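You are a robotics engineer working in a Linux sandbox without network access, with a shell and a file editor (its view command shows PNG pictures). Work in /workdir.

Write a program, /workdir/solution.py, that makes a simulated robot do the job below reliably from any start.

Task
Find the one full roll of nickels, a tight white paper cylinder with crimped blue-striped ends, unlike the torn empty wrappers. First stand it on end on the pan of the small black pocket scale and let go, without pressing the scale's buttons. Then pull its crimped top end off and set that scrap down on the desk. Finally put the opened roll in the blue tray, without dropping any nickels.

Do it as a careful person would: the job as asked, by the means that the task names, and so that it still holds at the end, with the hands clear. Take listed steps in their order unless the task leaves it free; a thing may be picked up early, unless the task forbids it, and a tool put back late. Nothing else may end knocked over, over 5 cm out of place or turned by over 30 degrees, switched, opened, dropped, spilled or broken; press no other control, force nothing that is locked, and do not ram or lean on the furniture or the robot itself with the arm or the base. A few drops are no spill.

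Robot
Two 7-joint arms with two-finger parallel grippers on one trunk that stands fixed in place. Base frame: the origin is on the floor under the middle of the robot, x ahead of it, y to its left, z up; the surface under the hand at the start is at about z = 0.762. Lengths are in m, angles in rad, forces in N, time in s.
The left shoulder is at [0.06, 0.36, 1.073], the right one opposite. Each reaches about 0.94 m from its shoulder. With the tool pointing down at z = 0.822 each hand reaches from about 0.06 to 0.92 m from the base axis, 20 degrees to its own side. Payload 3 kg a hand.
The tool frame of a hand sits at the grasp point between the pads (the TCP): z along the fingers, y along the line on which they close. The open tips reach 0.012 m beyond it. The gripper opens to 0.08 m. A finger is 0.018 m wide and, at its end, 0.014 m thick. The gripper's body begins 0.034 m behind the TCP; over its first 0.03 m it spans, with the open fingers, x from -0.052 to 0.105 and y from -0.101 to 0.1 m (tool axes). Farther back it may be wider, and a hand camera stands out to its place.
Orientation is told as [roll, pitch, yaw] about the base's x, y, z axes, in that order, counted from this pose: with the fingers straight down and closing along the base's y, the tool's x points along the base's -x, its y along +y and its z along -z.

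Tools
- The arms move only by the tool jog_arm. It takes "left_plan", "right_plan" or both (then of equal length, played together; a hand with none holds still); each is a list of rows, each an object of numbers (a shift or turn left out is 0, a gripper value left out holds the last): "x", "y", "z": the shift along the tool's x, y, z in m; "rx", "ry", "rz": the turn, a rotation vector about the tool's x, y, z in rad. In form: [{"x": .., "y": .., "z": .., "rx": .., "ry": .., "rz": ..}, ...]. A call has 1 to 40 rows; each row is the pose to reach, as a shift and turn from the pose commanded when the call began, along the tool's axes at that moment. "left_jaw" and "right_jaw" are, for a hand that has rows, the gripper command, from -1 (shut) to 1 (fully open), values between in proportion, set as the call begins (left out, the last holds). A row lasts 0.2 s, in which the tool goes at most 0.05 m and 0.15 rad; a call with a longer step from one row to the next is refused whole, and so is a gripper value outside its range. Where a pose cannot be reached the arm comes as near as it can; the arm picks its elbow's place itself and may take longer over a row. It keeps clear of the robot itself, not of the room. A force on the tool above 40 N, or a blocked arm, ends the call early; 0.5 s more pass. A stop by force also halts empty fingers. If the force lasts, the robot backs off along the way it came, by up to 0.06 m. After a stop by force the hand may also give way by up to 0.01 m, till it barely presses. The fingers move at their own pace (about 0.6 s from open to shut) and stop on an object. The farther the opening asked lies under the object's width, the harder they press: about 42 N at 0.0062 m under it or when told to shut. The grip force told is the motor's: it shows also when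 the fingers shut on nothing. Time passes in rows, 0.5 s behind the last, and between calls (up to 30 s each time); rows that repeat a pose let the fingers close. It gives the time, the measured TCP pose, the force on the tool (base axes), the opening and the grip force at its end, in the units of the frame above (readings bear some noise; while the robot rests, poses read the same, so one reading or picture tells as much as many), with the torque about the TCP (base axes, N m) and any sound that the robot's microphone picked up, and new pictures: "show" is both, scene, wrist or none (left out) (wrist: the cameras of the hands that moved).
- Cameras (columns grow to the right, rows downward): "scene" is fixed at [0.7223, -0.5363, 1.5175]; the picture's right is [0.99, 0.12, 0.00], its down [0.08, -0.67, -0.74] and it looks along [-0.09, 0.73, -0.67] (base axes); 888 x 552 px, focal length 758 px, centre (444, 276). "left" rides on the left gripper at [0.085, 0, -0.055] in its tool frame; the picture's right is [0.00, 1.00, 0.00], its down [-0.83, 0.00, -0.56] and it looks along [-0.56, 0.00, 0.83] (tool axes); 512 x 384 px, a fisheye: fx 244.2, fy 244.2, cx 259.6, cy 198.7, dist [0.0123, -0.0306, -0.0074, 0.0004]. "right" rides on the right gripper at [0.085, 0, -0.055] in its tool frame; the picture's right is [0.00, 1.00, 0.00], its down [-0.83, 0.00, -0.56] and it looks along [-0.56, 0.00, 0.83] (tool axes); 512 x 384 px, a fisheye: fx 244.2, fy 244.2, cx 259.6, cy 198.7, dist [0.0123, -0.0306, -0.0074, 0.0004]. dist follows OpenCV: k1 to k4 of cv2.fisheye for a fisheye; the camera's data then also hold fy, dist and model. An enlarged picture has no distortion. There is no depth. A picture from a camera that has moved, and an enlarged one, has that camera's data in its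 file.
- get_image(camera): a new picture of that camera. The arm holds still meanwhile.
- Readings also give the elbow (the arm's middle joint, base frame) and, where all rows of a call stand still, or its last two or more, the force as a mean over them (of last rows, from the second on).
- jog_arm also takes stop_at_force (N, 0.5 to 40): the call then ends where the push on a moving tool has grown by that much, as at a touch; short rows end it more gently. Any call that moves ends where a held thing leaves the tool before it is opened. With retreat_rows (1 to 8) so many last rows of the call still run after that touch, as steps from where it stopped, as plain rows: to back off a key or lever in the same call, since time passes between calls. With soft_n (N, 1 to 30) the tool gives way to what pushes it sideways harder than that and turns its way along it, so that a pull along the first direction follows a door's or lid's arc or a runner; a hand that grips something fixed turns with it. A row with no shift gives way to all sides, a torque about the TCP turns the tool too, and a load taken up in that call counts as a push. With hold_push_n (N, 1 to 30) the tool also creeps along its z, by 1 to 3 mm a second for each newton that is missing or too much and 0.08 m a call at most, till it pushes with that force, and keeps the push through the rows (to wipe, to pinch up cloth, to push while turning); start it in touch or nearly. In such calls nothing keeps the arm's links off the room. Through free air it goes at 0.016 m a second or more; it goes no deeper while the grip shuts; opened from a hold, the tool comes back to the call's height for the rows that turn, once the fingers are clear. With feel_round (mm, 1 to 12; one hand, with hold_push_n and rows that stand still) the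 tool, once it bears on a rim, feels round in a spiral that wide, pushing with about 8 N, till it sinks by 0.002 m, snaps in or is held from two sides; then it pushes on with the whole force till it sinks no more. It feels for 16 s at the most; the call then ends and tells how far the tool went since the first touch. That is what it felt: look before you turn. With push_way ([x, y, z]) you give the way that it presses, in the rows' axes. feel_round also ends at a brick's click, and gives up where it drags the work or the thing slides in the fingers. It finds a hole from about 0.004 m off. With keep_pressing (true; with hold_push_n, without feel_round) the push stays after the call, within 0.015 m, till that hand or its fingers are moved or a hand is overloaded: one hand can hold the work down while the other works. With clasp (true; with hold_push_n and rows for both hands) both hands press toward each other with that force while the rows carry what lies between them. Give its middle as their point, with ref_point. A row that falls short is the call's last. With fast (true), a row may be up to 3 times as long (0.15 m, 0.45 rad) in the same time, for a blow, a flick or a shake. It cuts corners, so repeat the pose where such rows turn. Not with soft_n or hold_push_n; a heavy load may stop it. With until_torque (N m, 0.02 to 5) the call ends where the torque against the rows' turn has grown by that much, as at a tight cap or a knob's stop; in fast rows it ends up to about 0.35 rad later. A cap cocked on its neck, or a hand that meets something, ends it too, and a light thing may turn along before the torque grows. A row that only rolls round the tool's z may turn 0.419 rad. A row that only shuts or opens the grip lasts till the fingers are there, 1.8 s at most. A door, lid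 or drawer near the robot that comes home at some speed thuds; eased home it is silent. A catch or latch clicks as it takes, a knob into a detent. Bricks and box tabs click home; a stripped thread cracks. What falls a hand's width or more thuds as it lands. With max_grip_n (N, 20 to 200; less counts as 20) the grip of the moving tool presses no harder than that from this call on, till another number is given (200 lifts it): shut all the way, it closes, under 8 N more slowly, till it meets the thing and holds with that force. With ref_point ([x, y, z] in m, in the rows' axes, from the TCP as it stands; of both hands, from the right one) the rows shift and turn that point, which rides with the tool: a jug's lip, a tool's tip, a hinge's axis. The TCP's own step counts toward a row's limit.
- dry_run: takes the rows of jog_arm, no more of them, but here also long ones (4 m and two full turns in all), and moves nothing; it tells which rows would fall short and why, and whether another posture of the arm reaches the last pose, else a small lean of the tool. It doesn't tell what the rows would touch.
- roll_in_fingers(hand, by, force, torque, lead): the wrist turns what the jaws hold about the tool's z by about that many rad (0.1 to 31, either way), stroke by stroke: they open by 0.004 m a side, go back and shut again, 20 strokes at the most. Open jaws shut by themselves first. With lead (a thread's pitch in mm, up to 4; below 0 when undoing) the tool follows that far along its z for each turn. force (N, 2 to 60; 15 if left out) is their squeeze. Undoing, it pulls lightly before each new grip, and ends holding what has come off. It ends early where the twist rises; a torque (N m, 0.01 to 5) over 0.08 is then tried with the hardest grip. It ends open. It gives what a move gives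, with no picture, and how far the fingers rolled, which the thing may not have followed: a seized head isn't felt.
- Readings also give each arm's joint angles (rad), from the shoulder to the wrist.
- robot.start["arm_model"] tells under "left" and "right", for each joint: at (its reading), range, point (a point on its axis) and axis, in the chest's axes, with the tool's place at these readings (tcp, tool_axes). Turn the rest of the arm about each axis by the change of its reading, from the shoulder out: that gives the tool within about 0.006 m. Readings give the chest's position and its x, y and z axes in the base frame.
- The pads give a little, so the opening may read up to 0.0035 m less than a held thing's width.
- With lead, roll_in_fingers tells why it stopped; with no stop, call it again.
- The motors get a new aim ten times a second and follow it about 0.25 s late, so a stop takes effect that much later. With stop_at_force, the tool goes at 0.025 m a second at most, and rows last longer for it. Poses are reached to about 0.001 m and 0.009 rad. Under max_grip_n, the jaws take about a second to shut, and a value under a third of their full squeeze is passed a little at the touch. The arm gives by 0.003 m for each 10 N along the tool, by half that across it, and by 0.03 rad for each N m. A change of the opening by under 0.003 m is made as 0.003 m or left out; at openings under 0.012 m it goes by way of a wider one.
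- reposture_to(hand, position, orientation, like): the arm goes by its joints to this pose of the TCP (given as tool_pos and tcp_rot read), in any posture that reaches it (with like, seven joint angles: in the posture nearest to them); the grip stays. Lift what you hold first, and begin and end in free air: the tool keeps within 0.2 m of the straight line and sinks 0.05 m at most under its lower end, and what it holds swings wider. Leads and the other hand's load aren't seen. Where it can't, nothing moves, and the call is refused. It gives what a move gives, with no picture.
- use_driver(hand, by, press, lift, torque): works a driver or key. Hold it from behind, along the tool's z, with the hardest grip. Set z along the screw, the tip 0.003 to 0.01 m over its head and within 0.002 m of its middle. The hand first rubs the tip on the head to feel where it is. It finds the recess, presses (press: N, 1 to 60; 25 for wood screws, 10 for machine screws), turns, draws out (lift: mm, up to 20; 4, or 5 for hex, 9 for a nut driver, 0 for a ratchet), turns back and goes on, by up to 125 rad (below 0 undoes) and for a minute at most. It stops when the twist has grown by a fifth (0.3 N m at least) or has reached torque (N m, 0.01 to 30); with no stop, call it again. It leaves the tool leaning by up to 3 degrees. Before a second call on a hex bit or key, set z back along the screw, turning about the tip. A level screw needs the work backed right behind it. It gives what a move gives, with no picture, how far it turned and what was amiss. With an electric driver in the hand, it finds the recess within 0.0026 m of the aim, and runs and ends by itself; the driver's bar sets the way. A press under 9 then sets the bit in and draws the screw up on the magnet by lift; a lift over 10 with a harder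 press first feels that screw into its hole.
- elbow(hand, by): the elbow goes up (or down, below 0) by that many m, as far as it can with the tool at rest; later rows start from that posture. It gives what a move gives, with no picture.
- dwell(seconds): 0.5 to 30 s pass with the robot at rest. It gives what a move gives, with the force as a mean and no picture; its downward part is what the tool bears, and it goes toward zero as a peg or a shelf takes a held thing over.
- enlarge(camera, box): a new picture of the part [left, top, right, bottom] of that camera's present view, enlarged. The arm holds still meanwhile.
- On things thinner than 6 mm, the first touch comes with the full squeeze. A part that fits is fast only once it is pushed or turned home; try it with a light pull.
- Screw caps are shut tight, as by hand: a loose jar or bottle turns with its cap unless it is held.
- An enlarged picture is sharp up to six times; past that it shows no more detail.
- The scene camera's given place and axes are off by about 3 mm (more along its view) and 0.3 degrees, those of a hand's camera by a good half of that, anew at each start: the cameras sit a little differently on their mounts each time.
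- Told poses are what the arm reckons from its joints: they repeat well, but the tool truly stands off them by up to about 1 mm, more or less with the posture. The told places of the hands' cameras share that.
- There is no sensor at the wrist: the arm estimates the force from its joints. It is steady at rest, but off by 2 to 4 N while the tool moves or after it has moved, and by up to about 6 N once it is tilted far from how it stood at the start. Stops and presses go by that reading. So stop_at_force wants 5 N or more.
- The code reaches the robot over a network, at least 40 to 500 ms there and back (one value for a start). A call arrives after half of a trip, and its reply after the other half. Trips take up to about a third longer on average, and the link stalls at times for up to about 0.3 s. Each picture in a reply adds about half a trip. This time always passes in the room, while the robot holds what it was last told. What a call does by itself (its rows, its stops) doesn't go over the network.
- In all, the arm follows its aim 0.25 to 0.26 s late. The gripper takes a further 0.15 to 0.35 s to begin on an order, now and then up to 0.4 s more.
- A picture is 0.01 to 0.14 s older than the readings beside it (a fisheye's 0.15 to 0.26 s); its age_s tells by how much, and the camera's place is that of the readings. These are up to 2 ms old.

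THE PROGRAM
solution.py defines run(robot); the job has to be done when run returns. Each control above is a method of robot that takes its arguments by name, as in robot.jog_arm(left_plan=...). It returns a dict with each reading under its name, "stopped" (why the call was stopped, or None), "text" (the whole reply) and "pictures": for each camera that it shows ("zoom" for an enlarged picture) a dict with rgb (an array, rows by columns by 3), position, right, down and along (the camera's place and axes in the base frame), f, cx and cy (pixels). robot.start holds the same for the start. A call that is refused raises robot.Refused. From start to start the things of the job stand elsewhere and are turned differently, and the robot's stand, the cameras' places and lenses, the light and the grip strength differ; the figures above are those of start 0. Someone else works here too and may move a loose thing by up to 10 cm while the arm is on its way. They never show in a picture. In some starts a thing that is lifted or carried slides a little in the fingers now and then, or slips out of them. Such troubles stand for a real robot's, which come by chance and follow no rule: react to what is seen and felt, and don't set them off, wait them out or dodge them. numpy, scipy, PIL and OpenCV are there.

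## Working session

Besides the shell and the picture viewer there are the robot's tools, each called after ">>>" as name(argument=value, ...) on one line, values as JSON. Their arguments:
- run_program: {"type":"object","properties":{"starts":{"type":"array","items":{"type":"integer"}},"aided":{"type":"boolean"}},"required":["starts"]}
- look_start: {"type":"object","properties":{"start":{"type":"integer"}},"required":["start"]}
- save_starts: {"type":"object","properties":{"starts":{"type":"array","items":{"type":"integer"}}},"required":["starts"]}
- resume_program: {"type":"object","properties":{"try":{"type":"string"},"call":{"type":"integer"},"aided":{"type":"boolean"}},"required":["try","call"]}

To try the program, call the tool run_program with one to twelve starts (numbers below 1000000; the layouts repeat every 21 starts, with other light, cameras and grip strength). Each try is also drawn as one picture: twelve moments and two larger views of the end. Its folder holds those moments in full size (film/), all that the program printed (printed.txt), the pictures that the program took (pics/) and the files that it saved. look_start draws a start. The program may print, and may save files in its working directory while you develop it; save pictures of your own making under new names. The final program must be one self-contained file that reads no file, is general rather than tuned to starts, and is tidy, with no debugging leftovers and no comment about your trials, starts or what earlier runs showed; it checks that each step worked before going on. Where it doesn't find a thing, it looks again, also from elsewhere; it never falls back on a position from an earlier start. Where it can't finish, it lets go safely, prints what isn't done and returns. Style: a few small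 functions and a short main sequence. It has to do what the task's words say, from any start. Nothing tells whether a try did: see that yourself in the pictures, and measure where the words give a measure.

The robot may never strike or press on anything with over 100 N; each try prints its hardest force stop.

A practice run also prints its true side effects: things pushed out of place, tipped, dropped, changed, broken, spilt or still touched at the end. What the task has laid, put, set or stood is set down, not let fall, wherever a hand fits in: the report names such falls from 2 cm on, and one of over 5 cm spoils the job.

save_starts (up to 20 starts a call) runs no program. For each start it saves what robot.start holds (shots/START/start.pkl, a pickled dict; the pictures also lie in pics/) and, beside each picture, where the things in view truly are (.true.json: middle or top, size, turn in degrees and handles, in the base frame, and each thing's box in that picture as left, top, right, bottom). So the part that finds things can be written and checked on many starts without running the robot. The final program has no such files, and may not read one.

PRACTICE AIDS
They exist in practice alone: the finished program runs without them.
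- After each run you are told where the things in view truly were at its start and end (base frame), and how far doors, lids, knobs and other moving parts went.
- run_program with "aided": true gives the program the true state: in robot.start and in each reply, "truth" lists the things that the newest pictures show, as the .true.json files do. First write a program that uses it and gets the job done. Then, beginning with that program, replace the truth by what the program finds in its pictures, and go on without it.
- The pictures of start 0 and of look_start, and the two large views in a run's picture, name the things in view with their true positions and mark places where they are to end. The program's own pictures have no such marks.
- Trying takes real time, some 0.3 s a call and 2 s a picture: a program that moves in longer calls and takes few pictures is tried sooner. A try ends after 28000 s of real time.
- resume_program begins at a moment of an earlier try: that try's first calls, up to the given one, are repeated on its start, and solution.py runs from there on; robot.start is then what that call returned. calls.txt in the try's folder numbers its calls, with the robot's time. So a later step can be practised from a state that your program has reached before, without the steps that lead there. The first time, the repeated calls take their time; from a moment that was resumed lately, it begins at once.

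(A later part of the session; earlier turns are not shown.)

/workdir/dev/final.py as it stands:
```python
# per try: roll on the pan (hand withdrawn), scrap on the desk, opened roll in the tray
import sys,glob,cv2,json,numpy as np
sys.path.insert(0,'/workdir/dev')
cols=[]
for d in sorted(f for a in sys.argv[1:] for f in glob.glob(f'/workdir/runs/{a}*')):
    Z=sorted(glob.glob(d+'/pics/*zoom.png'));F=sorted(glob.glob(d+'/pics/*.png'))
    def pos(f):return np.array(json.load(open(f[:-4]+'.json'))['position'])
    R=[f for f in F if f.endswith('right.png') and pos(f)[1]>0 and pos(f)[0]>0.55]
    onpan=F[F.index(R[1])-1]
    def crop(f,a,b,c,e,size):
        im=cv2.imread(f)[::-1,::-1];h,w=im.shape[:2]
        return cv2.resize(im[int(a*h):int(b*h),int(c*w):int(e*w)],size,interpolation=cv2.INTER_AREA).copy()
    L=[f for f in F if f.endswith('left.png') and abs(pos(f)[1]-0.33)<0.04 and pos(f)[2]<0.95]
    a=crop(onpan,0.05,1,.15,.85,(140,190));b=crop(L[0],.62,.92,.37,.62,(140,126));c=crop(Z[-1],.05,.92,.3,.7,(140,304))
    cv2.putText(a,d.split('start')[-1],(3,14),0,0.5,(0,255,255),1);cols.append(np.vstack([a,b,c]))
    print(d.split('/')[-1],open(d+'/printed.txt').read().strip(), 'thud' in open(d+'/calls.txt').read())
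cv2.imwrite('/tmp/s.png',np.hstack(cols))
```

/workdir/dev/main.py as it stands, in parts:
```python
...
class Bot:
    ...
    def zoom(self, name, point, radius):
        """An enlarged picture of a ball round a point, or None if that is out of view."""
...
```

View /tmp/s.png

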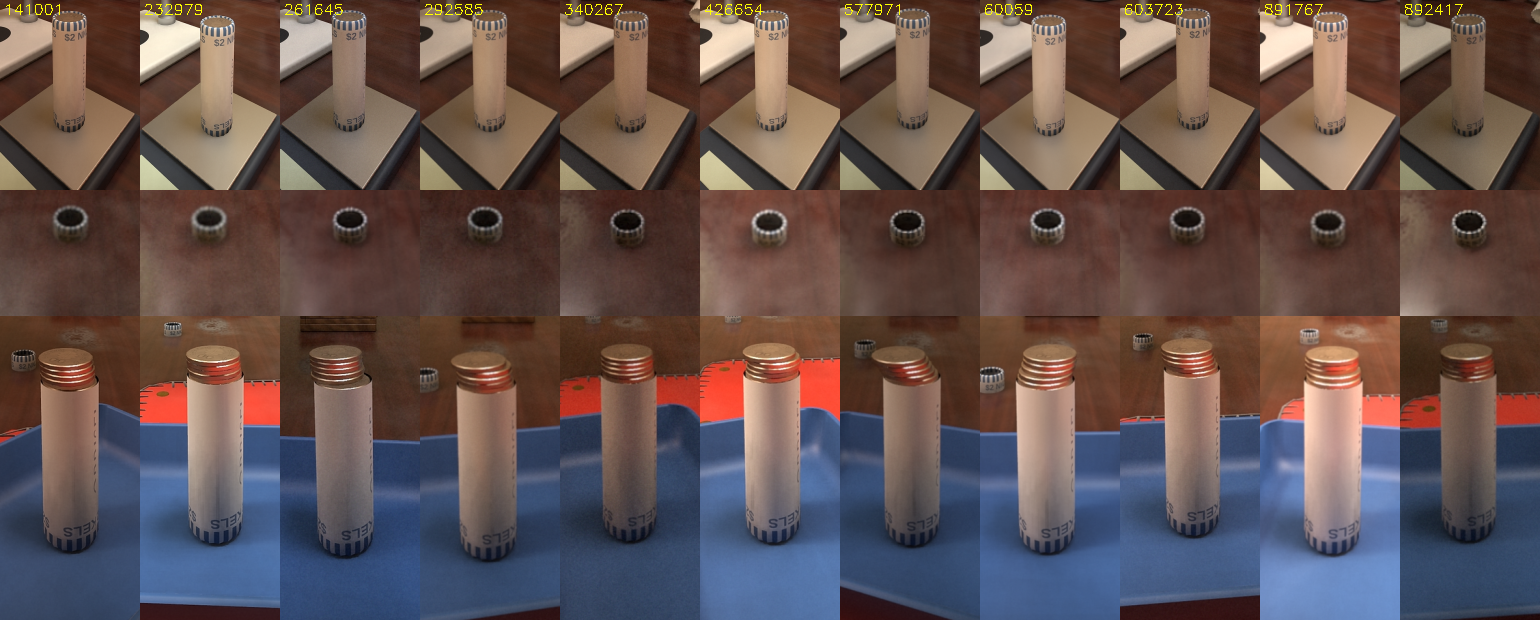

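>>> run_program(starts=[654209,216373,223989,44448,49322,330246,338557,270260,271118,440158])

```text
start 654209: the program ran to its end; ended at 109 s after 70 calls; force stops 0; side effects: none; picture: runs/032_start654209/film.png
truly, at the start (base frame, m): nickel roll middle [0.873, -0.057, 0.803], turned -90.0 degrees; scale pan top [0.75, 0.17, 0.78], turned -90.0 degrees; coin tray middle [0.545, -0.056, 0.776], turned -104.0 degrees; focus ring middle [0.788, 0.34, 0.896], turned to 0.0 degrees (shut 0.0, open 180.0); scale power button middle [0.678, 0.198, 0.775], slid to -0.0 (shut 0.0, open 0.002); scale tare button middle [0.678, 0.142, 0.775], slid to -0.0 (shut 0.0, open 0.002); coin microscope middle [0.8, 0.34, 0.896], turned -90.0 degrees; scale pan middle [0.75, 0.17, 0.779], slid to 0.0 (shut 0.0, open 0.003); pocket scale middle [0.73, 0.17, 0.767], turned -90.0 degrees; microscope power button middle [0.742, 0.285, 0.777], slid to -0.0 (shut 0.0, open 0.002); nickel middle [0.648, -0.251, 0.763], turned -90.0 degrees; nickel middle [0.651, -0.187, 0.763], turned -10.0 degrees; nickel middle [0.65, -0.31, 0.763], turned -80.0 degrees; nickel middle [0.649, -0.163, 0.763], turned -5.0 degrees; nickel middle [0.648, -0.136, 0.763], turned -12.0 degrees; small loupe lens middle [0.713, -0.328, 0.771], turned to -0.0 degrees (shut 0.0, open -170.0)
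truly, at the end (base frame, m): nickel roll middle [0.542, -0.044, 0.807], turned -25.0 degrees; scale pan top [0.75, 0.17, 0.78], turned -90.0 degrees; coin tray middle [0.545, -0.056, 0.776], turned -104.0 degrees; nickel middle [0.644, -0.086, 0.763], turned -15.0 degrees; nickel middle [0.646, -0.11, 0.763], turned -20.0 degrees; nickel middle [0.648, -0.136, 0.763], turned -12.0 degrees; nickel middle [0.649, -0.163, 0.763], turned -5.0 degrees; nickel middle [0.651, -0.187, 0.763], turned -10.0 degrees; crimped wrapper end middle [0.501, 0.203, 0.767], turned -25.0 degrees; nickel middle [0.648, -0.251, 0.763], turned -90.0 degrees; scale tare button middle [0.678, 0.142, 0.775], slid to -0.0 (shut 0.0, open 0.002); scale power button middle [0.678, 0.198, 0.775], slid to -0.0 (shut 0.0, open 0.002); nickel middle [0.65, -0.31, 0.763], turned -80.0 degrees; pocket scale middle [0.73, 0.17, 0.767], turned -90.0 degrees; scale pan middle [0.75, 0.17, 0.779], slid to 0.0 (shut 0.0, open 0.003); large loupe lens middle [0.734, -0.287, 0.771], turned to -145.0 degrees (shut 0.0, open -170.0)
truly, parts that move: focus ring turns from 0 (shut) to 180 (open) degrees: 0 at the start, 0 to 0 on the way, 0 at the end; scale power button slides from 0 (shut) to 2 (open) mm: -0 at the start, -0 to -0 on the way, -0 at the end; scale tare button slides from 0 (shut) to 2 (open) mm: -0 at the start, -0 to -0 on the way, -0 at the end; scale pan slides from 0 (shut) to 3 (open) mm: 0 at the start, 0 to 2.9 on the way, 0 at the end; microscope power button slides from 0 (shut) to 2 (open) mm: -0 at the start, -0 to -0 on the way, -0 at the end; small loupe lens turns from 0 (shut) to -170 (open) degrees: -0 at the start, -0 to -0 on the way, -0 at the end; coin case lid turns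 from 0 (shut) to 105 (open) degrees: -0 at the start, -0 to -0 on the way, -0 at the end; large loupe lens turns from 0 (shut) to -170 (open) degrees: -145 at the start, -145 to -145 on the way, -145 at the end
Done.

start 216373: the program ran to its end; ended at 127 s after 71 calls; force stops 0; side effects: none; picture: runs/032_start216373/film.png
truly, at the start (base frame, m): nickel roll middle [0.873, -0.057, 0.803], turned -90.0 degrees; scale pan top [0.75, 0.17, 0.78], turned -90.0 degrees; coin tray middle [0.529, -0.037, 0.776], turned -91.0 degrees; focus ring middle [0.788, 0.34, 0.896], turned to 0.0 degrees (shut 0.0, open 180.0); nickel middle [0.649, -0.163, 0.763], turned -5.0 degrees; nickel middle [0.651, -0.187, 0.763], turned -10.0 degrees; nickel middle [0.648, -0.136, 0.763], turned -12.0 degrees; nickel middle [0.646, -0.11, 0.763], turned -20.0 degrees; nickel middle [0.648, -0.251, 0.763], turned -90.0 degrees; nickel middle [0.644, -0.086, 0.763], turned -15.0 degrees; nickel middle [0.65, -0.31, 0.763], turned -80.0 degrees; scale power button middle [0.678, 0.198, 0.775], slid to -0.0 (shut 0.0, open 0.002); coin microscope middle [0.8, 0.34, 0.896], turned -90.0 degrees; scale tare button middle [0.678, 0.142, 0.775], slid to -0.0 (shut 0.0, open 0.002); large loupe lens middle [0.734, -0.287, 0.771], turned to -145.0 degrees (shut 0.0, open -170.0); small loupe lens middle [0.713, -0.328, 0.771], turned to -0.0 degrees (shut 0.0, open -170.0)
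truly, at the end (base frame, m): nickel roll middle [0.525, -0.024, 0.806], turned -25.0 degrees; scale pan top [0.75, 0.17, 0.78], turned -90.0 degrees; coin tray middle [0.529, -0.037, 0.776], turned -91.0 degrees; nickel middle [0.644, -0.086, 0.763], turned -15.0 degrees; nickel middle [0.646, -0.11, 0.763], turned -20.0 degrees; nickel middle [0.648, -0.136, 0.763], turned -12.0 degrees; nickel middle [0.649, -0.163, 0.763], turned -5.0 degrees; nickel middle [0.651, -0.187, 0.763], turned -10.0 degrees; crimped wrapper end middle [0.501, 0.205, 0.767], turned -25.0 degrees; scale tare button middle [0.678, 0.142, 0.775], slid to -0.0 (shut 0.0, open 0.002); nickel middle [0.648, -0.251, 0.763], turned -90.0 degrees; scale power button middle [0.678, 0.198, 0.775], slid to -0.0 (shut 0.0, open 0.002); pocket scale middle [0.73, 0.17, 0.767], turned -90.0 degrees; scale pan middle [0.75, 0.17, 0.779], slid to 0.0 (shut 0.0, open 0.003); nickel middle [0.65, -0.31, 0.763], turned -80.0 degrees; large loupe lens middle [0.734, -0.287, 0.771], turned to -145.0 degrees (shut 0.0, open -170.0)
truly, parts that move: focus ring turns from 0 (shut) to 180 (open) degrees: 0 at the start, 0 to 0 on the way, 0 at the end; scale power button slides from 0 (shut) to 2 (open) mm: -0 at the start, -0 to -0 on the way, -0 at the end; scale tare button slides from 0 (shut) to 2 (open) mm: -0 at the start, -0 to -0 on the way, -0 at the end; large loupe lens turns from 0 (shut) to -170 (open) degrees: -145 at the start, -145 to -145 on the way, -145 at the end; small loupe lens turns from 0 (shut) to -170 (open) degrees: -0 at the start, -0 to -0 on the way, -0 at the end; coin case lid turns from 0 (shut) to 105 (open) degrees: -0 at the start, -0 to -0 on the way, -0 at the end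; scale pan slides from 0 (shut) to 3 (open) mm: 0 at the start, 0 to 2.5 on the way, 0 at the end; microscope power button slides from 0 (shut) to 2 (open) mm: -0 at the start, -0 to -0 on the way, -0 at the end
Done.

start 223989: the program ran to its end; ended at 122 s after 70 calls; force stops 0; side effects: none; picture: runs/032_start223989/film.png
truly, at the start (base frame, m): nickel roll middle [0.873, -0.007, 0.803], turned -90.0 degrees; scale pan top [0.75, 0.22, 0.78], turned -90.0 degrees; coin tray middle [0.54, -0.068, 0.776], turned 99.0 degrees; scale tare button middle [0.678, 0.192, 0.775], slid to -0.0 (shut 0.0, open 0.002); scale power button middle [0.678, 0.248, 0.775], slid to -0.0 (shut 0.0, open 0.002); focus ring middle [0.788, 0.39, 0.896], turned to 0.0 degrees (shut 0.0, open 180.0); scale pan middle [0.75, 0.22, 0.779], slid to 0.0 (shut 0.0, open 0.003); pocket scale middle [0.73, 0.22, 0.767], turned -90.0 degrees; coin microscope middle [0.8, 0.39, 0.896], turned -90.0 degrees; microscope power button middle [0.742, 0.335, 0.777], slid to -0.0 (shut 0.0, open 0.002); nickel middle [0.648, -0.201, 0.763], turned -90.0 degrees; nickel middle [0.651, -0.137, 0.763], turned -10.0 degrees; nickel middle [0.649, -0.113, 0.763], turned -5.0 degrees; nickel middle [0.65, -0.26, 0.763], turned -80.0 degrees; nickel middle [0.648, -0.086, 0.763], turned -12.0 degrees; nickel middle [0.646, -0.06, 0.763], turned -20.0 degrees
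truly, at the end (base frame, m): nickel roll middle [0.536, -0.059, 0.806], turned -25.0 degrees; scale pan top [0.75, 0.22, 0.78], turned -90.0 degrees; coin tray middle [0.54, -0.068, 0.776], turned 99.0 degrees; nickel middle [0.649, -0.113, 0.763], turned -5.0 degrees; nickel middle [0.648, -0.086, 0.763], turned -12.0 degrees; nickel middle [0.651, -0.137, 0.763], turned -10.0 degrees; nickel middle [0.646, -0.06, 0.763], turned -20.0 degrees; nickel middle [0.644, -0.036, 0.763], turned -15.0 degrees; nickel middle [0.648, -0.201, 0.763], turned -90.0 degrees; crimped wrapper end middle [0.5, 0.204, 0.767], turned -25.0 degrees; nickel middle [0.65, -0.26, 0.763], turned -80.0 degrees; scale tare button middle [0.678, 0.192, 0.775], slid to -0.0 (shut 0.0, open 0.002); large loupe lens middle [0.734, -0.237, 0.771], turned to -145.0 degrees (shut 0.0, open -170.0); folding loupe middle [0.72, -0.269, 0.771], turned -90.0 degrees; small loupe lens middle [0.713, -0.278, 0.771], turned to -0.0 degrees (shut 0.0, open -170.0); nickel middle [0.65, -0.327, 0.763], turned -100.0 degrees
truly, parts that move: scale tare button slides from 0 (shut) to 2 (open) mm: -0 at the start, -0 to -0 on the way, -0 at the end; scale power button slides from 0 (shut) to 2 (open) mm: -0 at the start, -0 to -0 on the way, -0 at the end; focus ring turns from 0 (shut) to 180 (open) degrees: 0 at the start, 0 to 0 on the way, 0 at the end; scale pan slides from 0 (shut) to 3 (open) mm: 0 at the start, 0 to 3 on the way, 0 at the end; microscope power button slides from 0 (shut) to 2 (open) mm: -0 at the start, -0 to -0 on the way, -0 at the end; coin case lid turns from 0 (shut) to 105 (open) degrees: -0 at the start, -0 to -0 on the way, -0 at the end; small loupe lens turns from 0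 (shut) to -170 (open) degrees: -0 at the start, -0 to -0 on the way, -0 at the end; large loupe lens turns from 0 (shut) to -170 (open) degrees: -145 at the start, -145 to -145 on the way, -145 at the end
Done.

start 44448: the program ran to its end; ended at 108 s after 70 calls; force stops 0; side effects: none; picture: runs/032_start44448/film.png
truly, at the start (base frame, m): nickel roll middle [0.873, -0.057, 0.803], turned -90.0 degrees; scale pan top [0.75, 0.17, 0.78], turned -90.0 degrees; coin tray middle [0.548, -0.111, 0.776], turned 49.0 degrees; nickel middle [0.648, -0.251, 0.763], turned -90.0 degrees; nickel middle [0.651, -0.187, 0.763], turned -10.0 degrees; nickel middle [0.65, -0.31, 0.763], turned -80.0 degrees; nickel middle [0.649, -0.163, 0.763], turned -5.0 degrees; nickel middle [0.648, -0.136, 0.763], turned -12.0 degrees; small loupe lens middle [0.713, -0.328, 0.771], turned to -0.0 degrees (shut 0.0, open -170.0); large loupe lens middle [0.734, -0.287, 0.771], turned to -145.0 degrees (shut 0.0, open -170.0); folding loupe middle [0.72, -0.319, 0.771], turned -90.0 degrees; nickel middle [0.65, -0.377, 0.763], turned -100.0 degrees; nickel middle [0.646, -0.11, 0.763], turned -20.0 degrees; scale tare button middle [0.678, 0.142, 0.775], slid to -0.0 (shut 0.0, open 0.002); scale power button middle [0.678, 0.198, 0.775], slid to -0.0 (shut 0.0, open 0.002); nickel middle [0.649, -0.4, 0.763], turned -75.0 degrees
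truly, at the end (base frame, m): nickel roll middle [0.543, -0.111, 0.807], turned -24.0 degrees; scale pan top [0.75, 0.17, 0.78], turned -90.0 degrees; coin tray middle [0.548, -0.111, 0.776], turned 49.0 degrees; nickel middle [0.649, -0.163, 0.763], turned -5.0 degrees; nickel middle [0.648, -0.136, 0.763], turned -12.0 degrees; nickel middle [0.651, -0.187, 0.763], turned -10.0 degrees; nickel middle [0.646, -0.11, 0.763], turned -20.0 degrees; nickel middle [0.644, -0.086, 0.763], turned -15.0 degrees; nickel middle [0.648, -0.251, 0.763], turned -90.0 degrees; nickel middle [0.65, -0.31, 0.763], turned -80.0 degrees; scale tare button middle [0.678, 0.142, 0.775], slid to -0.0 (shut 0.0, open 0.002); large loupe lens middle [0.734, -0.287, 0.771], turned to -145.0 degrees (shut 0.0, open -170.0); crimped wrapper end middle [0.499, 0.204, 0.767], turned -25.0 degrees; folding loupe middle [0.72, -0.319, 0.771], turned -90.0 degrees; small loupe lens middle [0.713, -0.328, 0.771], turned to -0.0 degrees (shut 0.0, open -170.0); scale power button middle [0.678, 0.198, 0.775], slid to -0.0 (shut 0.0, open 0.002)
truly, parts that move: small loupe lens turns from 0 (shut) to -170 (open) degrees: -0 at the start, -0 to -0 on the way, -0 at the end; large loupe lens turns from 0 (shut) to -170 (open) degrees: -145 at the start, -145 to -145 on the way, -145 at the end; scale tare button slides from 0 (shut) to 2 (open) mm: -0 at the start, -0 to -0 on the way, -0 at the end; scale power button slides from 0 (shut) to 2 (open) mm: -0 at the start, -0 to -0 on the way, -0 at the end; coin case lid turns from 0 (shut) to 105 (open) degrees: -0 at the start, -0 to -0 on the way, -0 at the end; focus ring turns from 0 (shut) to 180 (open) degrees: 0 at the start, 0 to 0 on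 the way, 0 at the end; scale pan slides from 0 (shut) to 3 (open) mm: 0 at the start, 0 to 2.8 on the way, 0 at the end; microscope power button slides from 0 (shut) to 2 (open) mm: -0 at the start, -0 to -0 on the way, -0 at the end
Done.

start 49322: the program ran to its end; ended at 110 s after 71 calls; force stops 0; side effects: none; picture: runs/032_start49322/film.png
truly, at the start (base frame, m): nickel roll middle [0.873, -0.057, 0.803], turned -90.0 degrees; scale pan top [0.75, 0.17, 0.78], turned -90.0 degrees; coin tray middle [0.548, -0.049, 0.776], turned -16.0 degrees; nickel middle [0.648, -0.251, 0.763], turned -90.0 degrees; nickel middle [0.651, -0.187, 0.763], turned -10.0 degrees; nickel middle [0.65, -0.31, 0.763], turned -80.0 degrees; nickel middle [0.649, -0.163, 0.763], turned -5.0 degrees; focus ring middle [0.788, 0.34, 0.896], turned to 0.0 degrees (shut 0.0, open 180.0); scale power button middle [0.678, 0.198, 0.775], slid to -0.0 (shut 0.0, open 0.002); nickel middle [0.648, -0.136, 0.763], turned -12.0 degrees; nickel middle [0.65, -0.377, 0.763], turned -100.0 degrees; nickel middle [0.646, -0.11, 0.763], turned -20.0 degrees; scale tare button middle [0.678, 0.142, 0.775], slid to -0.0 (shut 0.0, open 0.002); nickel middle [0.649, -0.4, 0.763], turned -75.0 degrees; nickel middle [0.644, -0.086, 0.763], turned -15.0 degrees; small loupe lens middle [0.713, -0.328, 0.771], turned to -0.0 degrees (shut 0.0, open -170.0)
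truly, at the end (base frame, m): nickel roll middle [0.546, -0.045, 0.807], turned -22.0 degrees; scale pan top [0.75, 0.17, 0.78], turned -90.0 degrees; coin tray middle [0.548, -0.049, 0.776], turned -16.0 degrees; nickel middle [0.644, -0.086, 0.763], turned -15.0 degrees; nickel middle [0.646, -0.11, 0.763], turned -20.0 degrees; nickel middle [0.648, -0.136, 0.763], turned -12.0 degrees; nickel middle [0.649, -0.163, 0.763], turned -5.0 degrees; nickel middle [0.651, -0.187, 0.763], turned -10.0 degrees; crimped wrapper end middle [0.501, 0.2, 0.767], turned -23.0 degrees; nickel middle [0.648, -0.251, 0.763], turned -90.0 degrees; scale tare button middle [0.678, 0.142, 0.775], slid to -0.0 (shut 0.0, open 0.002); scale power button middle [0.678, 0.198, 0.775], slid to -0.0 (shut 0.0, open 0.002); nickel middle [0.65, -0.31, 0.763], turned -80.0 degrees; pocket scale middle [0.73, 0.17, 0.767], turned -90.0 degrees; scale pan middle [0.75, 0.17, 0.779], slid to 0.0 (shut 0.0, open 0.003); large loupe lens middle [0.734, -0.287, 0.771], turned to -145.0 degrees (shut 0.0, open -170.0)
truly, parts that move: focus ring turns from 0 (shut) to 180 (open) degrees: 0 at the start, 0 to 0 on the way, 0 at the end; scale power button slides from 0 (shut) to 2 (open) mm: -0 at the start, -0 to -0 on the way, -0 at the end; scale tare button slides from 0 (shut) to 2 (open) mm: -0 at the start, -0 to -0 on the way, -0 at the end; small loupe lens turns from 0 (shut) to -170 (open) degrees: -0 at the start, -0 to -0 on the way, -0 at the end; coin case lid turns from 0 (shut) to 105 (open) degrees: -0 at the start, -0 to -0 on the way, -0 at the end; microscope power button slides from 0 (shut) to 2 (open) mm: -0 at the start, -0 to -0 on the way, -0 at the end; scale pan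 slides from 0 (shut) to 3 (open) mm: 0 at the start, 0 to 2.9 on the way, 0 at the end; large loupe lens turns from 0 (shut) to -170 (open) degrees: -145 at the start, -145 to -145 on the way, -145 at the end
Done.

start 330246: the program ran to its end; ended at 123 s after 70 calls; force stops 0; side effects: none; picture: runs/032_start330246/film.png
truly, at the start (base frame, m): nickel roll middle [0.873, -0.057, 0.803], turned -90.0 degrees; scale pan top [0.75, 0.17, 0.78], turned -90.0 degrees; coin tray middle [0.55, -0.023, 0.776], turned -88.0 degrees; focus ring middle [0.788, 0.34, 0.896], turned to 0.0 degrees (shut 0.0, open 180.0); coin microscope middle [0.8, 0.34, 0.896], turned -90.0 degrees; scale power button middle [0.678, 0.198, 0.775], slid to -0.0 (shut 0.0, open 0.002); microscope power button middle [0.742, 0.285, 0.777], slid to -0.0 (shut 0.0, open 0.002); scale tare button middle [0.678, 0.142, 0.775], slid to -0.0 (shut 0.0, open 0.002); scale pan middle [0.75, 0.17, 0.779], slid to 0.0 (shut 0.0, open 0.003); pocket scale middle [0.73, 0.17, 0.767], turned -90.0 degrees; nickel middle [0.648, -0.251, 0.763], turned -90.0 degrees; nickel middle [0.65, -0.31, 0.763], turned -80.0 degrees; nickel middle [0.651, -0.187, 0.763], turned -10.0 degrees; nickel middle [0.649, -0.163, 0.763], turned -5.0 degrees; nickel middle [0.65, -0.377, 0.763], turned -100.0 degrees; nickel middle [0.602, 0.469, 0.773], turned -70.0 degrees
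truly, at the end (base frame, m): nickel roll middle [0.55, -0.01, 0.807], turned -21.0 degrees; scale pan top [0.75, 0.17, 0.78], turned -90.0 degrees; coin tray middle [0.55, -0.023, 0.776], turned -88.0 degrees; nickel middle [0.644, -0.086, 0.763], turned -15.0 degrees; nickel middle [0.646, -0.11, 0.763], turned -20.0 degrees; nickel middle [0.648, -0.136, 0.763], turned -12.0 degrees; nickel middle [0.649, -0.163, 0.763], turned -5.0 degrees; nickel middle [0.651, -0.187, 0.763], turned -10.0 degrees; crimped wrapper end middle [0.5, 0.204, 0.767], turned -19.0 degrees; scale tare button middle [0.678, 0.142, 0.775], slid to -0.0 (shut 0.0, open 0.002); scale power button middle [0.678, 0.198, 0.775], slid to -0.0 (shut 0.0, open 0.002); nickel middle [0.648, -0.251, 0.763], turned -90.0 degrees; pocket scale middle [0.73, 0.17, 0.767], turned -90.0 degrees; scale pan middle [0.75, 0.17, 0.779], slid to 0.0 (shut 0.0, open 0.003); nickel middle [0.65, -0.31, 0.763], turned -80.0 degrees; microscope power button middle [0.742, 0.285, 0.777], slid to -0.0 (shut 0.0, open 0.002)
truly, parts that move: focus ring turns from 0 (shut) to 180 (open) degrees: 0 at the start, 0 to 0 on the way, 0 at the end; scale power button slides from 0 (shut) to 2 (open) mm: -0 at the start, -0 to -0 on the way, -0 at the end; microscope power button slides from 0 (shut) to 2 (open) mm: -0 at the start, -0 to -0 on the way, -0 at the end; scale tare button slides from 0 (shut) to 2 (open) mm: -0 at the start, -0 to -0 on the way, -0 at the end; scale pan slides from 0 (shut) to 3 (open) mm: 0 at the start, 0 to 2.8 on the way, 0 at the end; coin case lid turns from 0 (shut) to 105 (open) degrees: -0 at the start, -0 to -0 on the way, -0 at the end; large loupe lens turns from 0 (shut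) to -170 (open) degrees: -145 at the start, -145 to -145 on the way, -145 at the end
Done.

start 338557: the program ran to its end; ended at 119 s after 72 calls; force stops 0; side effects: none; picture: runs/032_start338557/film.png
truly, at the start (base frame, m): nickel roll middle [0.873, -0.057, 0.803], turned -90.0 degrees; scale pan top [0.75, 0.17, 0.78], turned -90.0 degrees; coin tray middle [0.547, -0.036, 0.776], turned -70.0 degrees; nickel middle [0.648, -0.251, 0.763], turned -90.0 degrees; nickel middle [0.651, -0.187, 0.763], turned -10.0 degrees; nickel middle [0.65, -0.31, 0.763], turned -80.0 degrees; nickel middle [0.649, -0.163, 0.763], turned -5.0 degrees; large loupe lens middle [0.734, -0.287, 0.771], turned to -145.0 degrees (shut 0.0, open -170.0); folding loupe middle [0.72, -0.319, 0.771], turned -90.0 degrees; small loupe lens middle [0.713, -0.328, 0.771], turned to -0.0 degrees (shut 0.0, open -170.0); nickel middle [0.648, -0.136, 0.763], turned -12.0 degrees; focus ring middle [0.788, 0.34, 0.896], turned to 0.0 degrees (shut 0.0, open 180.0); nickel middle [0.65, -0.377, 0.763], turned -100.0 degrees; nickel middle [0.646, -0.11, 0.763], turned -20.0 degrees; nickel middle [0.649, -0.4, 0.763], turned -75.0 degrees; nickel middle [0.644, -0.086, 0.763], turned -15.0 degrees
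truly, at the end (base frame, m): nickel roll middle [0.547, -0.026, 0.807], turned -21.0 degrees; scale pan top [0.75, 0.17, 0.78], turned -90.0 degrees; coin tray middle [0.547, -0.036, 0.776], turned -70.0 degrees; nickel middle [0.644, -0.086, 0.763], turned -15.0 degrees; nickel middle [0.646, -0.11, 0.763], turned -20.0 degrees; nickel middle [0.648, -0.136, 0.763], turned -12.0 degrees; nickel middle [0.649, -0.163, 0.763], turned -5.0 degrees; nickel middle [0.651, -0.187, 0.763], turned -10.0 degrees; nickel middle [0.648, -0.251, 0.763], turned -90.0 degrees; crimped wrapper end middle [0.5, 0.205, 0.767], turned -20.0 degrees; scale tare button middle [0.678, 0.142, 0.775], slid to -0.0 (shut 0.0, open 0.002); nickel middle [0.65, -0.31, 0.763], turned -80.0 degrees; large loupe lens middle [0.734, -0.287, 0.771], turned to -145.0 degrees (shut 0.0, open -170.0); coin case lid middle [0.569, 0.485, 0.785], turned to -0.0 degrees (shut 0.0, open 105.0); focus ring middle [0.788, 0.34, 0.896], turned to 0.0 degrees (shut 0.0, open 180.0); nickel middle [0.602, 0.469, 0.773], turned -70.0 degrees
truly, parts that move: large loupe lens turns from 0 (shut) to -170 (open) degrees: -145 at the start, -145 to -145 on the way, -145 at the end; small loupe lens turns from 0 (shut) to -170 (open) degrees: -0 at the start, -0 to -0 on the way, -0 at the end; focus ring turns from 0 (shut) to 180 (open) degrees: 0 at the start, 0 to 0 on the way, 0 at the end; coin case lid turns from 0 (shut) to 105 (open) degrees: -0 at the start, -0 to -0 on the way, -0 at the end; scale power button slides from 0 (shut) to 2 (open) mm: -0 at the start, -0 to -0 on the way, -0 at the end; scale pan slides from 0 (shut) to 3 (open) mm: 0 at the start, 0 to 3 on the way, 0 at the end;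 scale tare button slides from 0 (shut) to 2 (open) mm: -0 at the start, -0 to -0 on the way, -0 at the end; microscope power button slides from 0 (shut) to 2 (open) mm: -0 at the start, -0 to -0 on the way, -0 at the end
Done.

start 270260: the program ran to its end; ended at 98 s after 71 calls; force stops 0; side effects: none; picture: runs/032_start270260/film.png
truly, at the start (base frame, m): nickel roll middle [0.873, -0.056, 0.803], turned -90.0 degrees; scale pan top [0.75, 0.17, 0.78], turned -90.0 degrees; coin tray middle [0.551, -0.02, 0.776], turned -93.0 degrees; focus ring middle [0.788, 0.34, 0.896], turned to 0.0 degrees (shut 0.0, open 180.0); scale power button middle [0.678, 0.198, 0.775], slid to -0.0 (shut 0.0, open 0.002); coin microscope middle [0.8, 0.34, 0.896], turned -90.0 degrees; scale tare button middle [0.678, 0.142, 0.775], slid to -0.0 (shut 0.0, open 0.002); microscope power button middle [0.742, 0.285, 0.777], slid to -0.0 (shut 0.0, open 0.002); scale pan middle [0.75, 0.17, 0.779], slid to 0.0 (shut 0.0, open 0.003); pocket scale middle [0.73, 0.17, 0.767], turned -90.0 degrees; nickel middle [0.651, -0.31, 0.763], turned -80.0 degrees; nickel middle [0.648, -0.251, 0.763], turned -90.0 degrees; small loupe lens middle [0.713, -0.328, 0.771], turned to -0.0 degrees (shut 0.0, open -170.0); folding loupe middle [0.72, -0.319, 0.771], turned -90.0 degrees; nickel middle [0.65, -0.377, 0.763], turned -100.0 degrees; nickel middle [0.651, -0.187, 0.763], turned -10.0 degrees
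truly, at the end (base frame, m): nickel roll middle [0.55, -0.006, 0.807], turned -21.0 degrees; scale pan top [0.75, 0.17, 0.78], turned -90.0 degrees; coin tray middle [0.551, -0.02, 0.776], turned -93.0 degrees; nickel middle [0.644, -0.086, 0.763], turned -15.0 degrees; nickel middle [0.646, -0.11, 0.763], turned -20.0 degrees; nickel middle [0.648, -0.136, 0.763], turned -12.0 degrees; nickel middle [0.649, -0.162, 0.763], turned -5.0 degrees; nickel middle [0.651, -0.187, 0.763], turned -10.0 degrees; crimped wrapper end middle [0.5, 0.207, 0.767], turned -20.0 degrees; scale tare button middle [0.678, 0.142, 0.775], slid to -0.0 (shut 0.0, open 0.002); scale power button middle [0.678, 0.198, 0.775], slid to -0.0 (shut 0.0, open 0.002); nickel middle [0.648, -0.251, 0.763], turned -90.0 degrees; pocket scale middle [0.73, 0.17, 0.767], turned -90.0 degrees; scale pan middle [0.75, 0.17, 0.779], slid to 0.0 (shut 0.0, open 0.003); nickel middle [0.651, -0.31, 0.763], turned -80.0 degrees; microscope power button middle [0.742, 0.285, 0.777], slid to -0.0 (shut 0.0, open 0.002)
truly, parts that move: focus ring turns from 0 (shut) to 180 (open) degrees: 0 at the start, 0 to 0 on the way, 0 at the end; scale power button slides from 0 (shut) to 2 (open) mm: -0 at the start, -0 to -0 on the way, -0 at the end; scale tare button slides from 0 (shut) to 2 (open) mm: -0 at the start, -0 to -0 on the way, -0 at the end; microscope power button slides from 0 (shut) to 2 (open) mm: -0 at the start, -0 to -0 on the way, -0 at the end; scale pan slides from 0 (shut) to 3 (open) mm: 0 at the start, 0 to 2.9 on the way, 0 at the end; small loupe lens turns from 0 (shut) to -170 (open) degrees: -0 at the start, -0 to -0 on the way, -0 at the end; coin case lid turns from 0 (shut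) to 105 (open) degrees: -0 at the start, -0 to -0 on the way, -0 at the end; large loupe lens turns from 0 (shut) to -170 (open) degrees: -145 at the start, -145 to -145 on the way, -145 at the end
Done.

start 271118: the program ran to its end; ended at 108 s after 78 calls; force stops 0; side effects: none; picture: runs/032_start271118/film.png
truly, at the start (base frame, m): nickel roll middle [0.873, -0.006, 0.803], turned -90.0 degrees; scale pan top [0.75, 0.22, 0.78], turned -90.0 degrees; coin tray middle [0.561, -0.055, 0.776], turned -91.0 degrees; focus ring middle [0.788, 0.39, 0.896], turned to 0.0 degrees (shut 0.0, open 180.0); coin microscope middle [0.8, 0.39, 0.896], turned -90.0 degrees; nickel middle [0.648, -0.201, 0.763], turned -90.0 degrees; nickel middle [0.651, -0.26, 0.763], turned -80.0 degrees; nickel middle [0.651, -0.137, 0.763], turned -10.0 degrees; scale power button middle [0.678, 0.248, 0.775], slid to -0.0 (shut 0.0, open 0.002); nickel middle [0.649, -0.112, 0.763], turned -5.0 degrees; nickel middle [0.648, -0.086, 0.763], turned -12.0 degrees; microscope power button middle [0.742, 0.335, 0.777], slid to -0.0 (shut 0.0, open 0.002); nickel middle [0.65, -0.327, 0.763], turned -100.0 degrees; scale tare button middle [0.678, 0.192, 0.775], slid to -0.0 (shut 0.0, open 0.002); nickel middle [0.646, -0.06, 0.763], turned -20.0 degrees; scale pan middle [0.75, 0.22, 0.779], slid to 0.0 (shut 0.0, open 0.003)
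truly, at the end (base frame, m): nickel roll middle [0.556, -0.047, 0.806], turned -28.0 degrees; scale pan top [0.75, 0.22, 0.78], turned -90.0 degrees; coin tray middle [0.561, -0.055, 0.776], turned -91.0 degrees; nickel middle [0.648, -0.086, 0.763], turned -12.0 degrees; nickel middle [0.649, -0.112, 0.763], turned -5.0 degrees; nickel middle [0.646, -0.06, 0.763], turned -20.0 degrees; nickel middle [0.651, -0.137, 0.763], turned -10.0 degrees; nickel middle [0.644, -0.036, 0.763], turned -15.0 degrees; nickel middle [0.648, -0.201, 0.763], turned -90.0 degrees; crimped wrapper end middle [0.632, 0.052, 0.77], turned -110.0 degrees; nickel middle [0.651, -0.26, 0.763], turned -80.0 degrees; large loupe lens middle [0.734, -0.237, 0.771], turned to -145.0 degrees (shut 0.0, open -170.0); folding loupe middle [0.72, -0.269, 0.771], turned -90.0 degrees; nickel middle [0.65, -0.327, 0.763], turned -100.0 degrees; nickel middle [0.649, -0.35, 0.763], turned -75.0 degrees; nickel middle [0.649, -0.373, 0.763], turned -85.0 degrees
truly, parts that move: focus ring turns from 0 (shut) to 180 (open) degrees: 0 at the start, 0 to 0 on the way, 0 at the end; scale power button slides from 0 (shut) to 2 (open) mm: -0 at the start, -0 to -0 on the way, -0 at the end; microscope power button slides from 0 (shut) to 2 (open) mm: -0 at the start, -0 to -0 on the way, -0 at the end; scale tare button slides from 0 (shut) to 2 (open) mm: -0 at the start, -0 to -0 on the way, -0 at the end; scale pan slides from 0 (shut) to 3 (open) mm: 0 at the start, 0 to 3 on the way, 0 at the end; small loupe lens turns from 0 (shut) to -170 (open) degrees: -0 at the start, -0 to -0 on the way, -0 at the end; coin case lid turns from 0 (shut) to 105 (open) degrees: -0 at the start, -0 to -0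 on the way, -0 at the end; large loupe lens turns from 0 (shut) to -170 (open) degrees: -145 at the start, -145 to -145 on the way, -145 at the end
Not done: pull end off, set scrap down, stand in tray - the top of the roll cannot be made out

start 440158: the program ran to its end; ended at 104 s after 72 calls; force stops 0; side effects: none; picture: runs/032_start440158/film.png
truly, at the start (base frame, m): nickel roll middle [0.873, -0.006, 0.803], turned -90.0 degrees; scale pan top [0.75, 0.22, 0.78], turned -90.0 degrees; coin tray middle [0.54, -0.063, 0.776], turned 87.0 degrees; nickel middle [0.651, -0.26, 0.763], turned -80.0 degrees; nickel middle [0.65, -0.327, 0.763], turned -100.0 degrees; small loupe lens middle [0.713, -0.278, 0.771], turned to -0.0 degrees (shut 0.0, open -170.0); nickel middle [0.648, -0.201, 0.763], turned -90.0 degrees; folding loupe middle [0.72, -0.269, 0.771], turned -90.0 degrees; nickel middle [0.649, -0.35, 0.763], turned -75.0 degrees; large loupe lens middle [0.734, -0.237, 0.771], turned to -145.0 degrees (shut 0.0, open -170.0); nickel middle [0.649, -0.373, 0.763], turned -85.0 degrees; nickel middle [0.651, -0.137, 0.763], turned -10.0 degrees; nickel middle [0.649, -0.112, 0.763], turned -5.0 degrees; nickel middle [0.653, -0.428, 0.763], turned -90.0 degrees; nickel middle [0.653, -0.451, 0.763], turned -110.0 degrees; nickel middle [0.648, -0.086, 0.763], turned -12.0 degrees
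truly, at the end (base frame, m): nickel roll middle [0.536, -0.054, 0.806], turned -27.0 degrees; scale pan top [0.75, 0.22, 0.78], turned -90.0 degrees; coin tray middle [0.54, -0.063, 0.776], turned 87.0 degrees; nickel middle [0.649, -0.112, 0.763], turned -5.0 degrees; nickel middle [0.648, -0.086, 0.763], turned -12.0 degrees; nickel middle [0.646, -0.06, 0.763], turned -20.0 degrees; nickel middle [0.651, -0.137, 0.763], turned -10.0 degrees; nickel middle [0.644, -0.036, 0.763], turned -15.0 degrees; nickel middle [0.648, -0.201, 0.763], turned -90.0 degrees; nickel middle [0.651, -0.26, 0.763], turned -80.0 degrees; large loupe lens middle [0.734, -0.237, 0.771], turned to -145.0 degrees (shut 0.0, open -170.0); folding loupe middle [0.72, -0.269, 0.771], turned -90.0 degrees; small loupe lens middle [0.713, -0.278, 0.771], turned to -0.0 degrees (shut 0.0, open -170.0); crimped wrapper end middle [0.501, 0.203, 0.767], turned -27.0 degrees; nickel middle [0.65, -0.327, 0.763], turned -100.0 degrees; nickel middle [0.649, -0.35, 0.763], turned -75.0 degrees
truly, parts that move: small loupe lens turns from 0 (shut) to -170 (open) degrees: -0 at the start, -0 to -0 on the way, -0 at the end; large loupe lens turns from 0 (shut) to -170 (open) degrees: -145 at the start, -145 to -145 on the way, -145 at the end; scale power button slides from 0 (shut) to 2 (open) mm: -0 at the start, -0 to -0 on the way, -0 at the end; focus ring turns from 0 (shut) to 180 (open) degrees: 0 at the start, 0 to 0 on the way, 0 at the end; scale tare button slides from 0 (shut) to 2 (open) mm: -0 at the start, -0 to -0 on the way, -0 at the end; coin case lid turns from 0 (shut) to 105 (open) degrees: -0 at the start, -0 to -0 on the way, -0 at the end; scale pan slides from 0 (shut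) to 3 (open) mm: 0 at the start, 0 to 3 on the way, 0 at the end; microscope power button slides from 0 (shut) to 2 (open) mm: -0 at the start, -0 to -0 on the way, -0 at the end
Done.
```

```bash
cd /workdir && python3 dev/final.py 032 && python3 - <<'E'
import glob,cv2,numpy as np
ims=[]
for d in sorted(glob.glob('/workdir/runs/03[12]_*')):
    im=cv2.imread(sorted(glob.glob(d+'/pics/*zoom.png'))[-1])[::-1,::-1];h,w=im.shape[:2]
    im=cv2.resize(im[int(.11*h):int(.31*h),int(.37*w):int(.63*w)],(200,154),interpolation=cv2.INTER_CUBIC).copy()
    cv2.putText(im,d.split('start')[-1],(3,150),0,0.45,(0,255,255),1);ims.append(im)
cv2.imwrite('/tmp/s2.png',np.vstack([np.hstack(ims[i:i+7]) for i in range(0,21,7)]))
E
```

```text
032_start216373 Done. False
032_start223989 Done. False
032_start270260 Done. FalseTraceback (most recent call last):
  File "/workdir/dev/final.py", line 14, in <module>
    a=crop(onpan,0.05,1,.15,.85,(140,190));b=crop(L[0],.62,.92,.37,.62,(140,126));c=crop(Z[-1],.05,.92,.3,.7,(140,304))
                                                  ~^^^
IndexError: list index out of range
```

View /tmp/s.png

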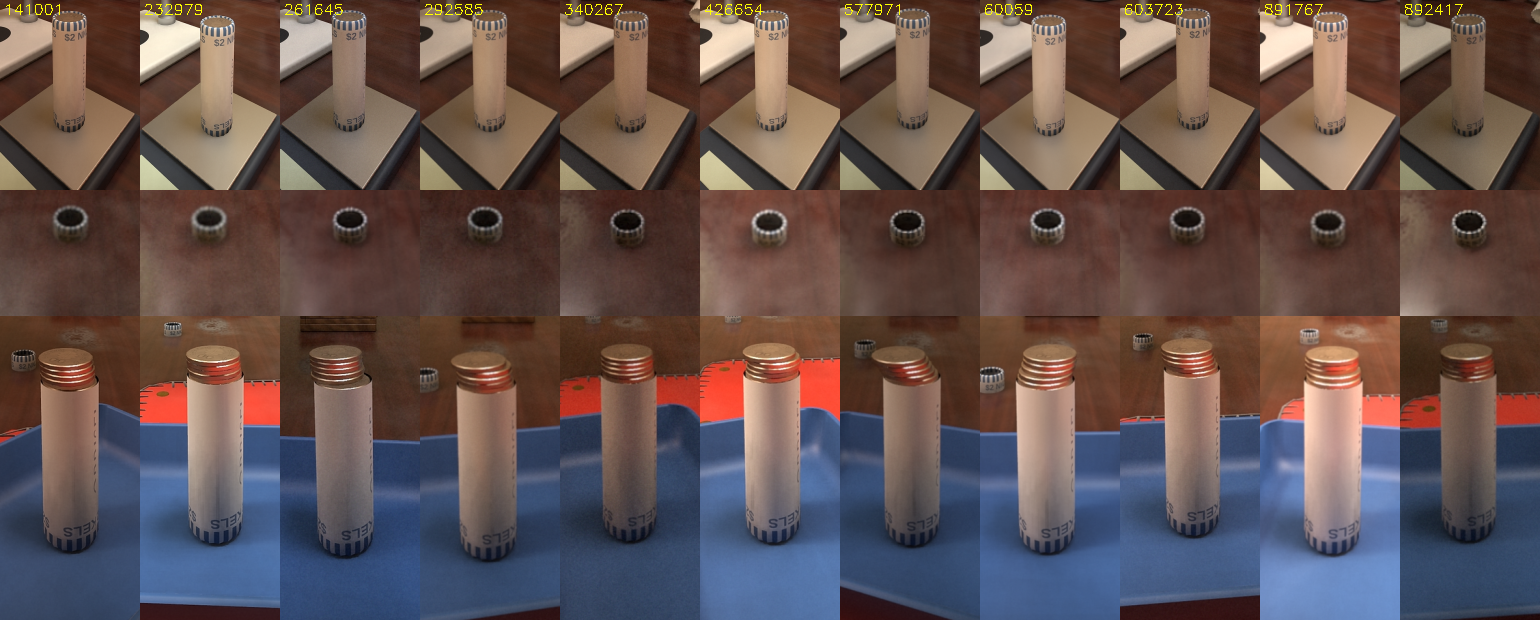

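View /tmp/s2.png

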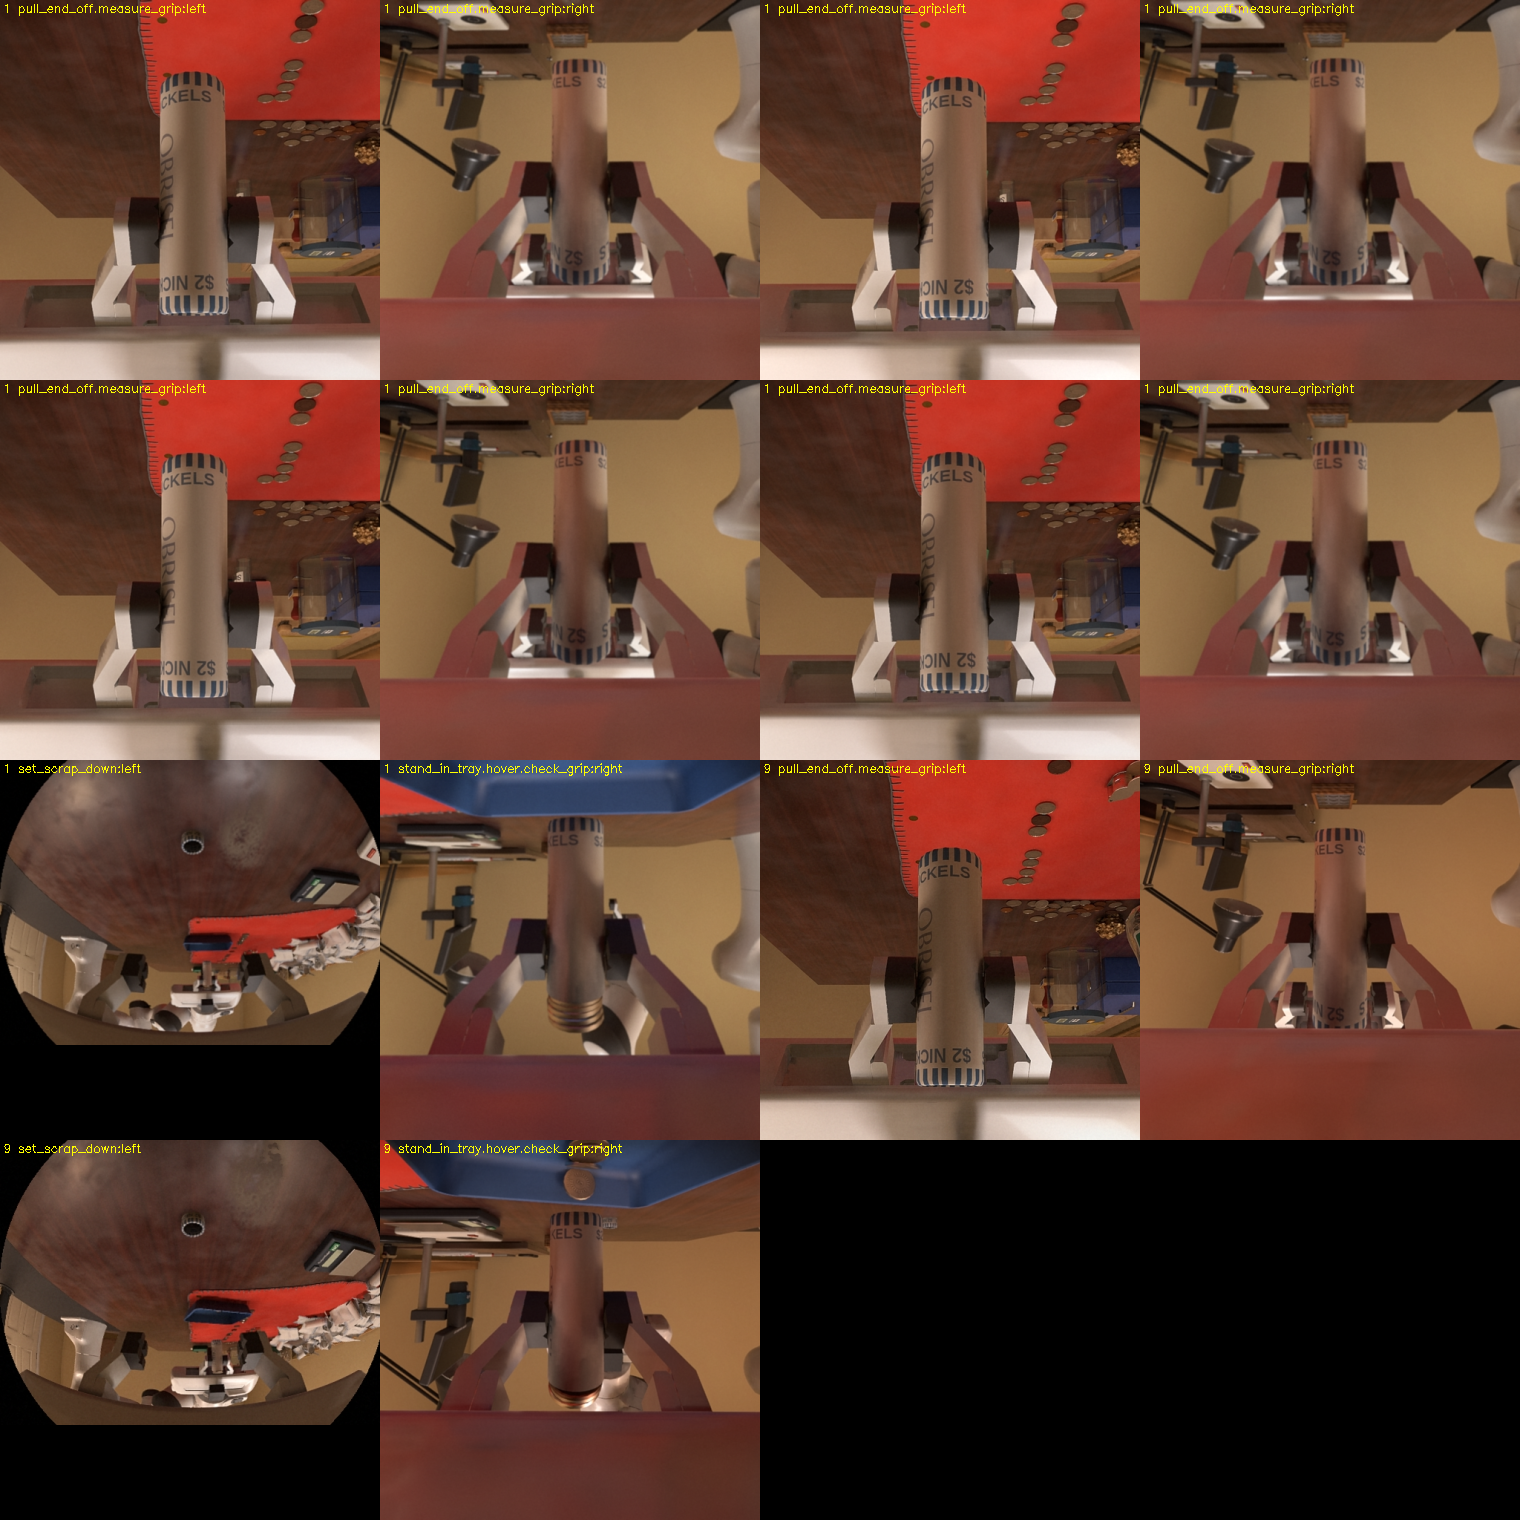

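```bash
cd /workdir && sed -n 40,54p runs/032_start271118/calls.txt | cut -c1-200; cat dev/main.py dev/tail.py > solution.py
```

```text
40 52.6 s get_image
41 55.0 s jog_arm
42 55.2 s enlarge
43 55.5 s enlarge
44 57.2 s jog_arm
45 59.3 s jog_arm
46 61.5 s jog_arm
47 64.4 s jog_arm
48 66.6 s jog_arm
49 68.3 s jog_arm
50 69.7 s jog_arm
51 70.5 s jog_arm
52 70.7 s enlarge
53 72.4 s jog_arm
54 72.5 s get_image
```

```bash
cd /workdir && cat > solution.py <<'E'
def run(robot):
    r = robot.start
    print({k: r[k] for k in ('time', 'left_tool_pos', 'left_wrist_force', 'left_finger_gap', 'left_grip_force', 'right_wrist_force', 'stopped')})
    print([l for l in r['text'].splitlines() if 'heard' in l or 'stop' in l])
    robot.get_image(camera='right'); robot.enlarge(camera='right', box=[200, 180, 320, 330])
    r = robot.dwell(seconds=0.5)
    print([l for l in r['text'].splitlines() if 'heard' in l or 'stop' in l], r['left_wrist_force'], r['right_wrist_force'])
E
head -3 runs/032_start271118/calls.txt
```

```text
1 2.2 s jog_arm
2 2.3 s get_image
3 4.1 s jog_arm
```

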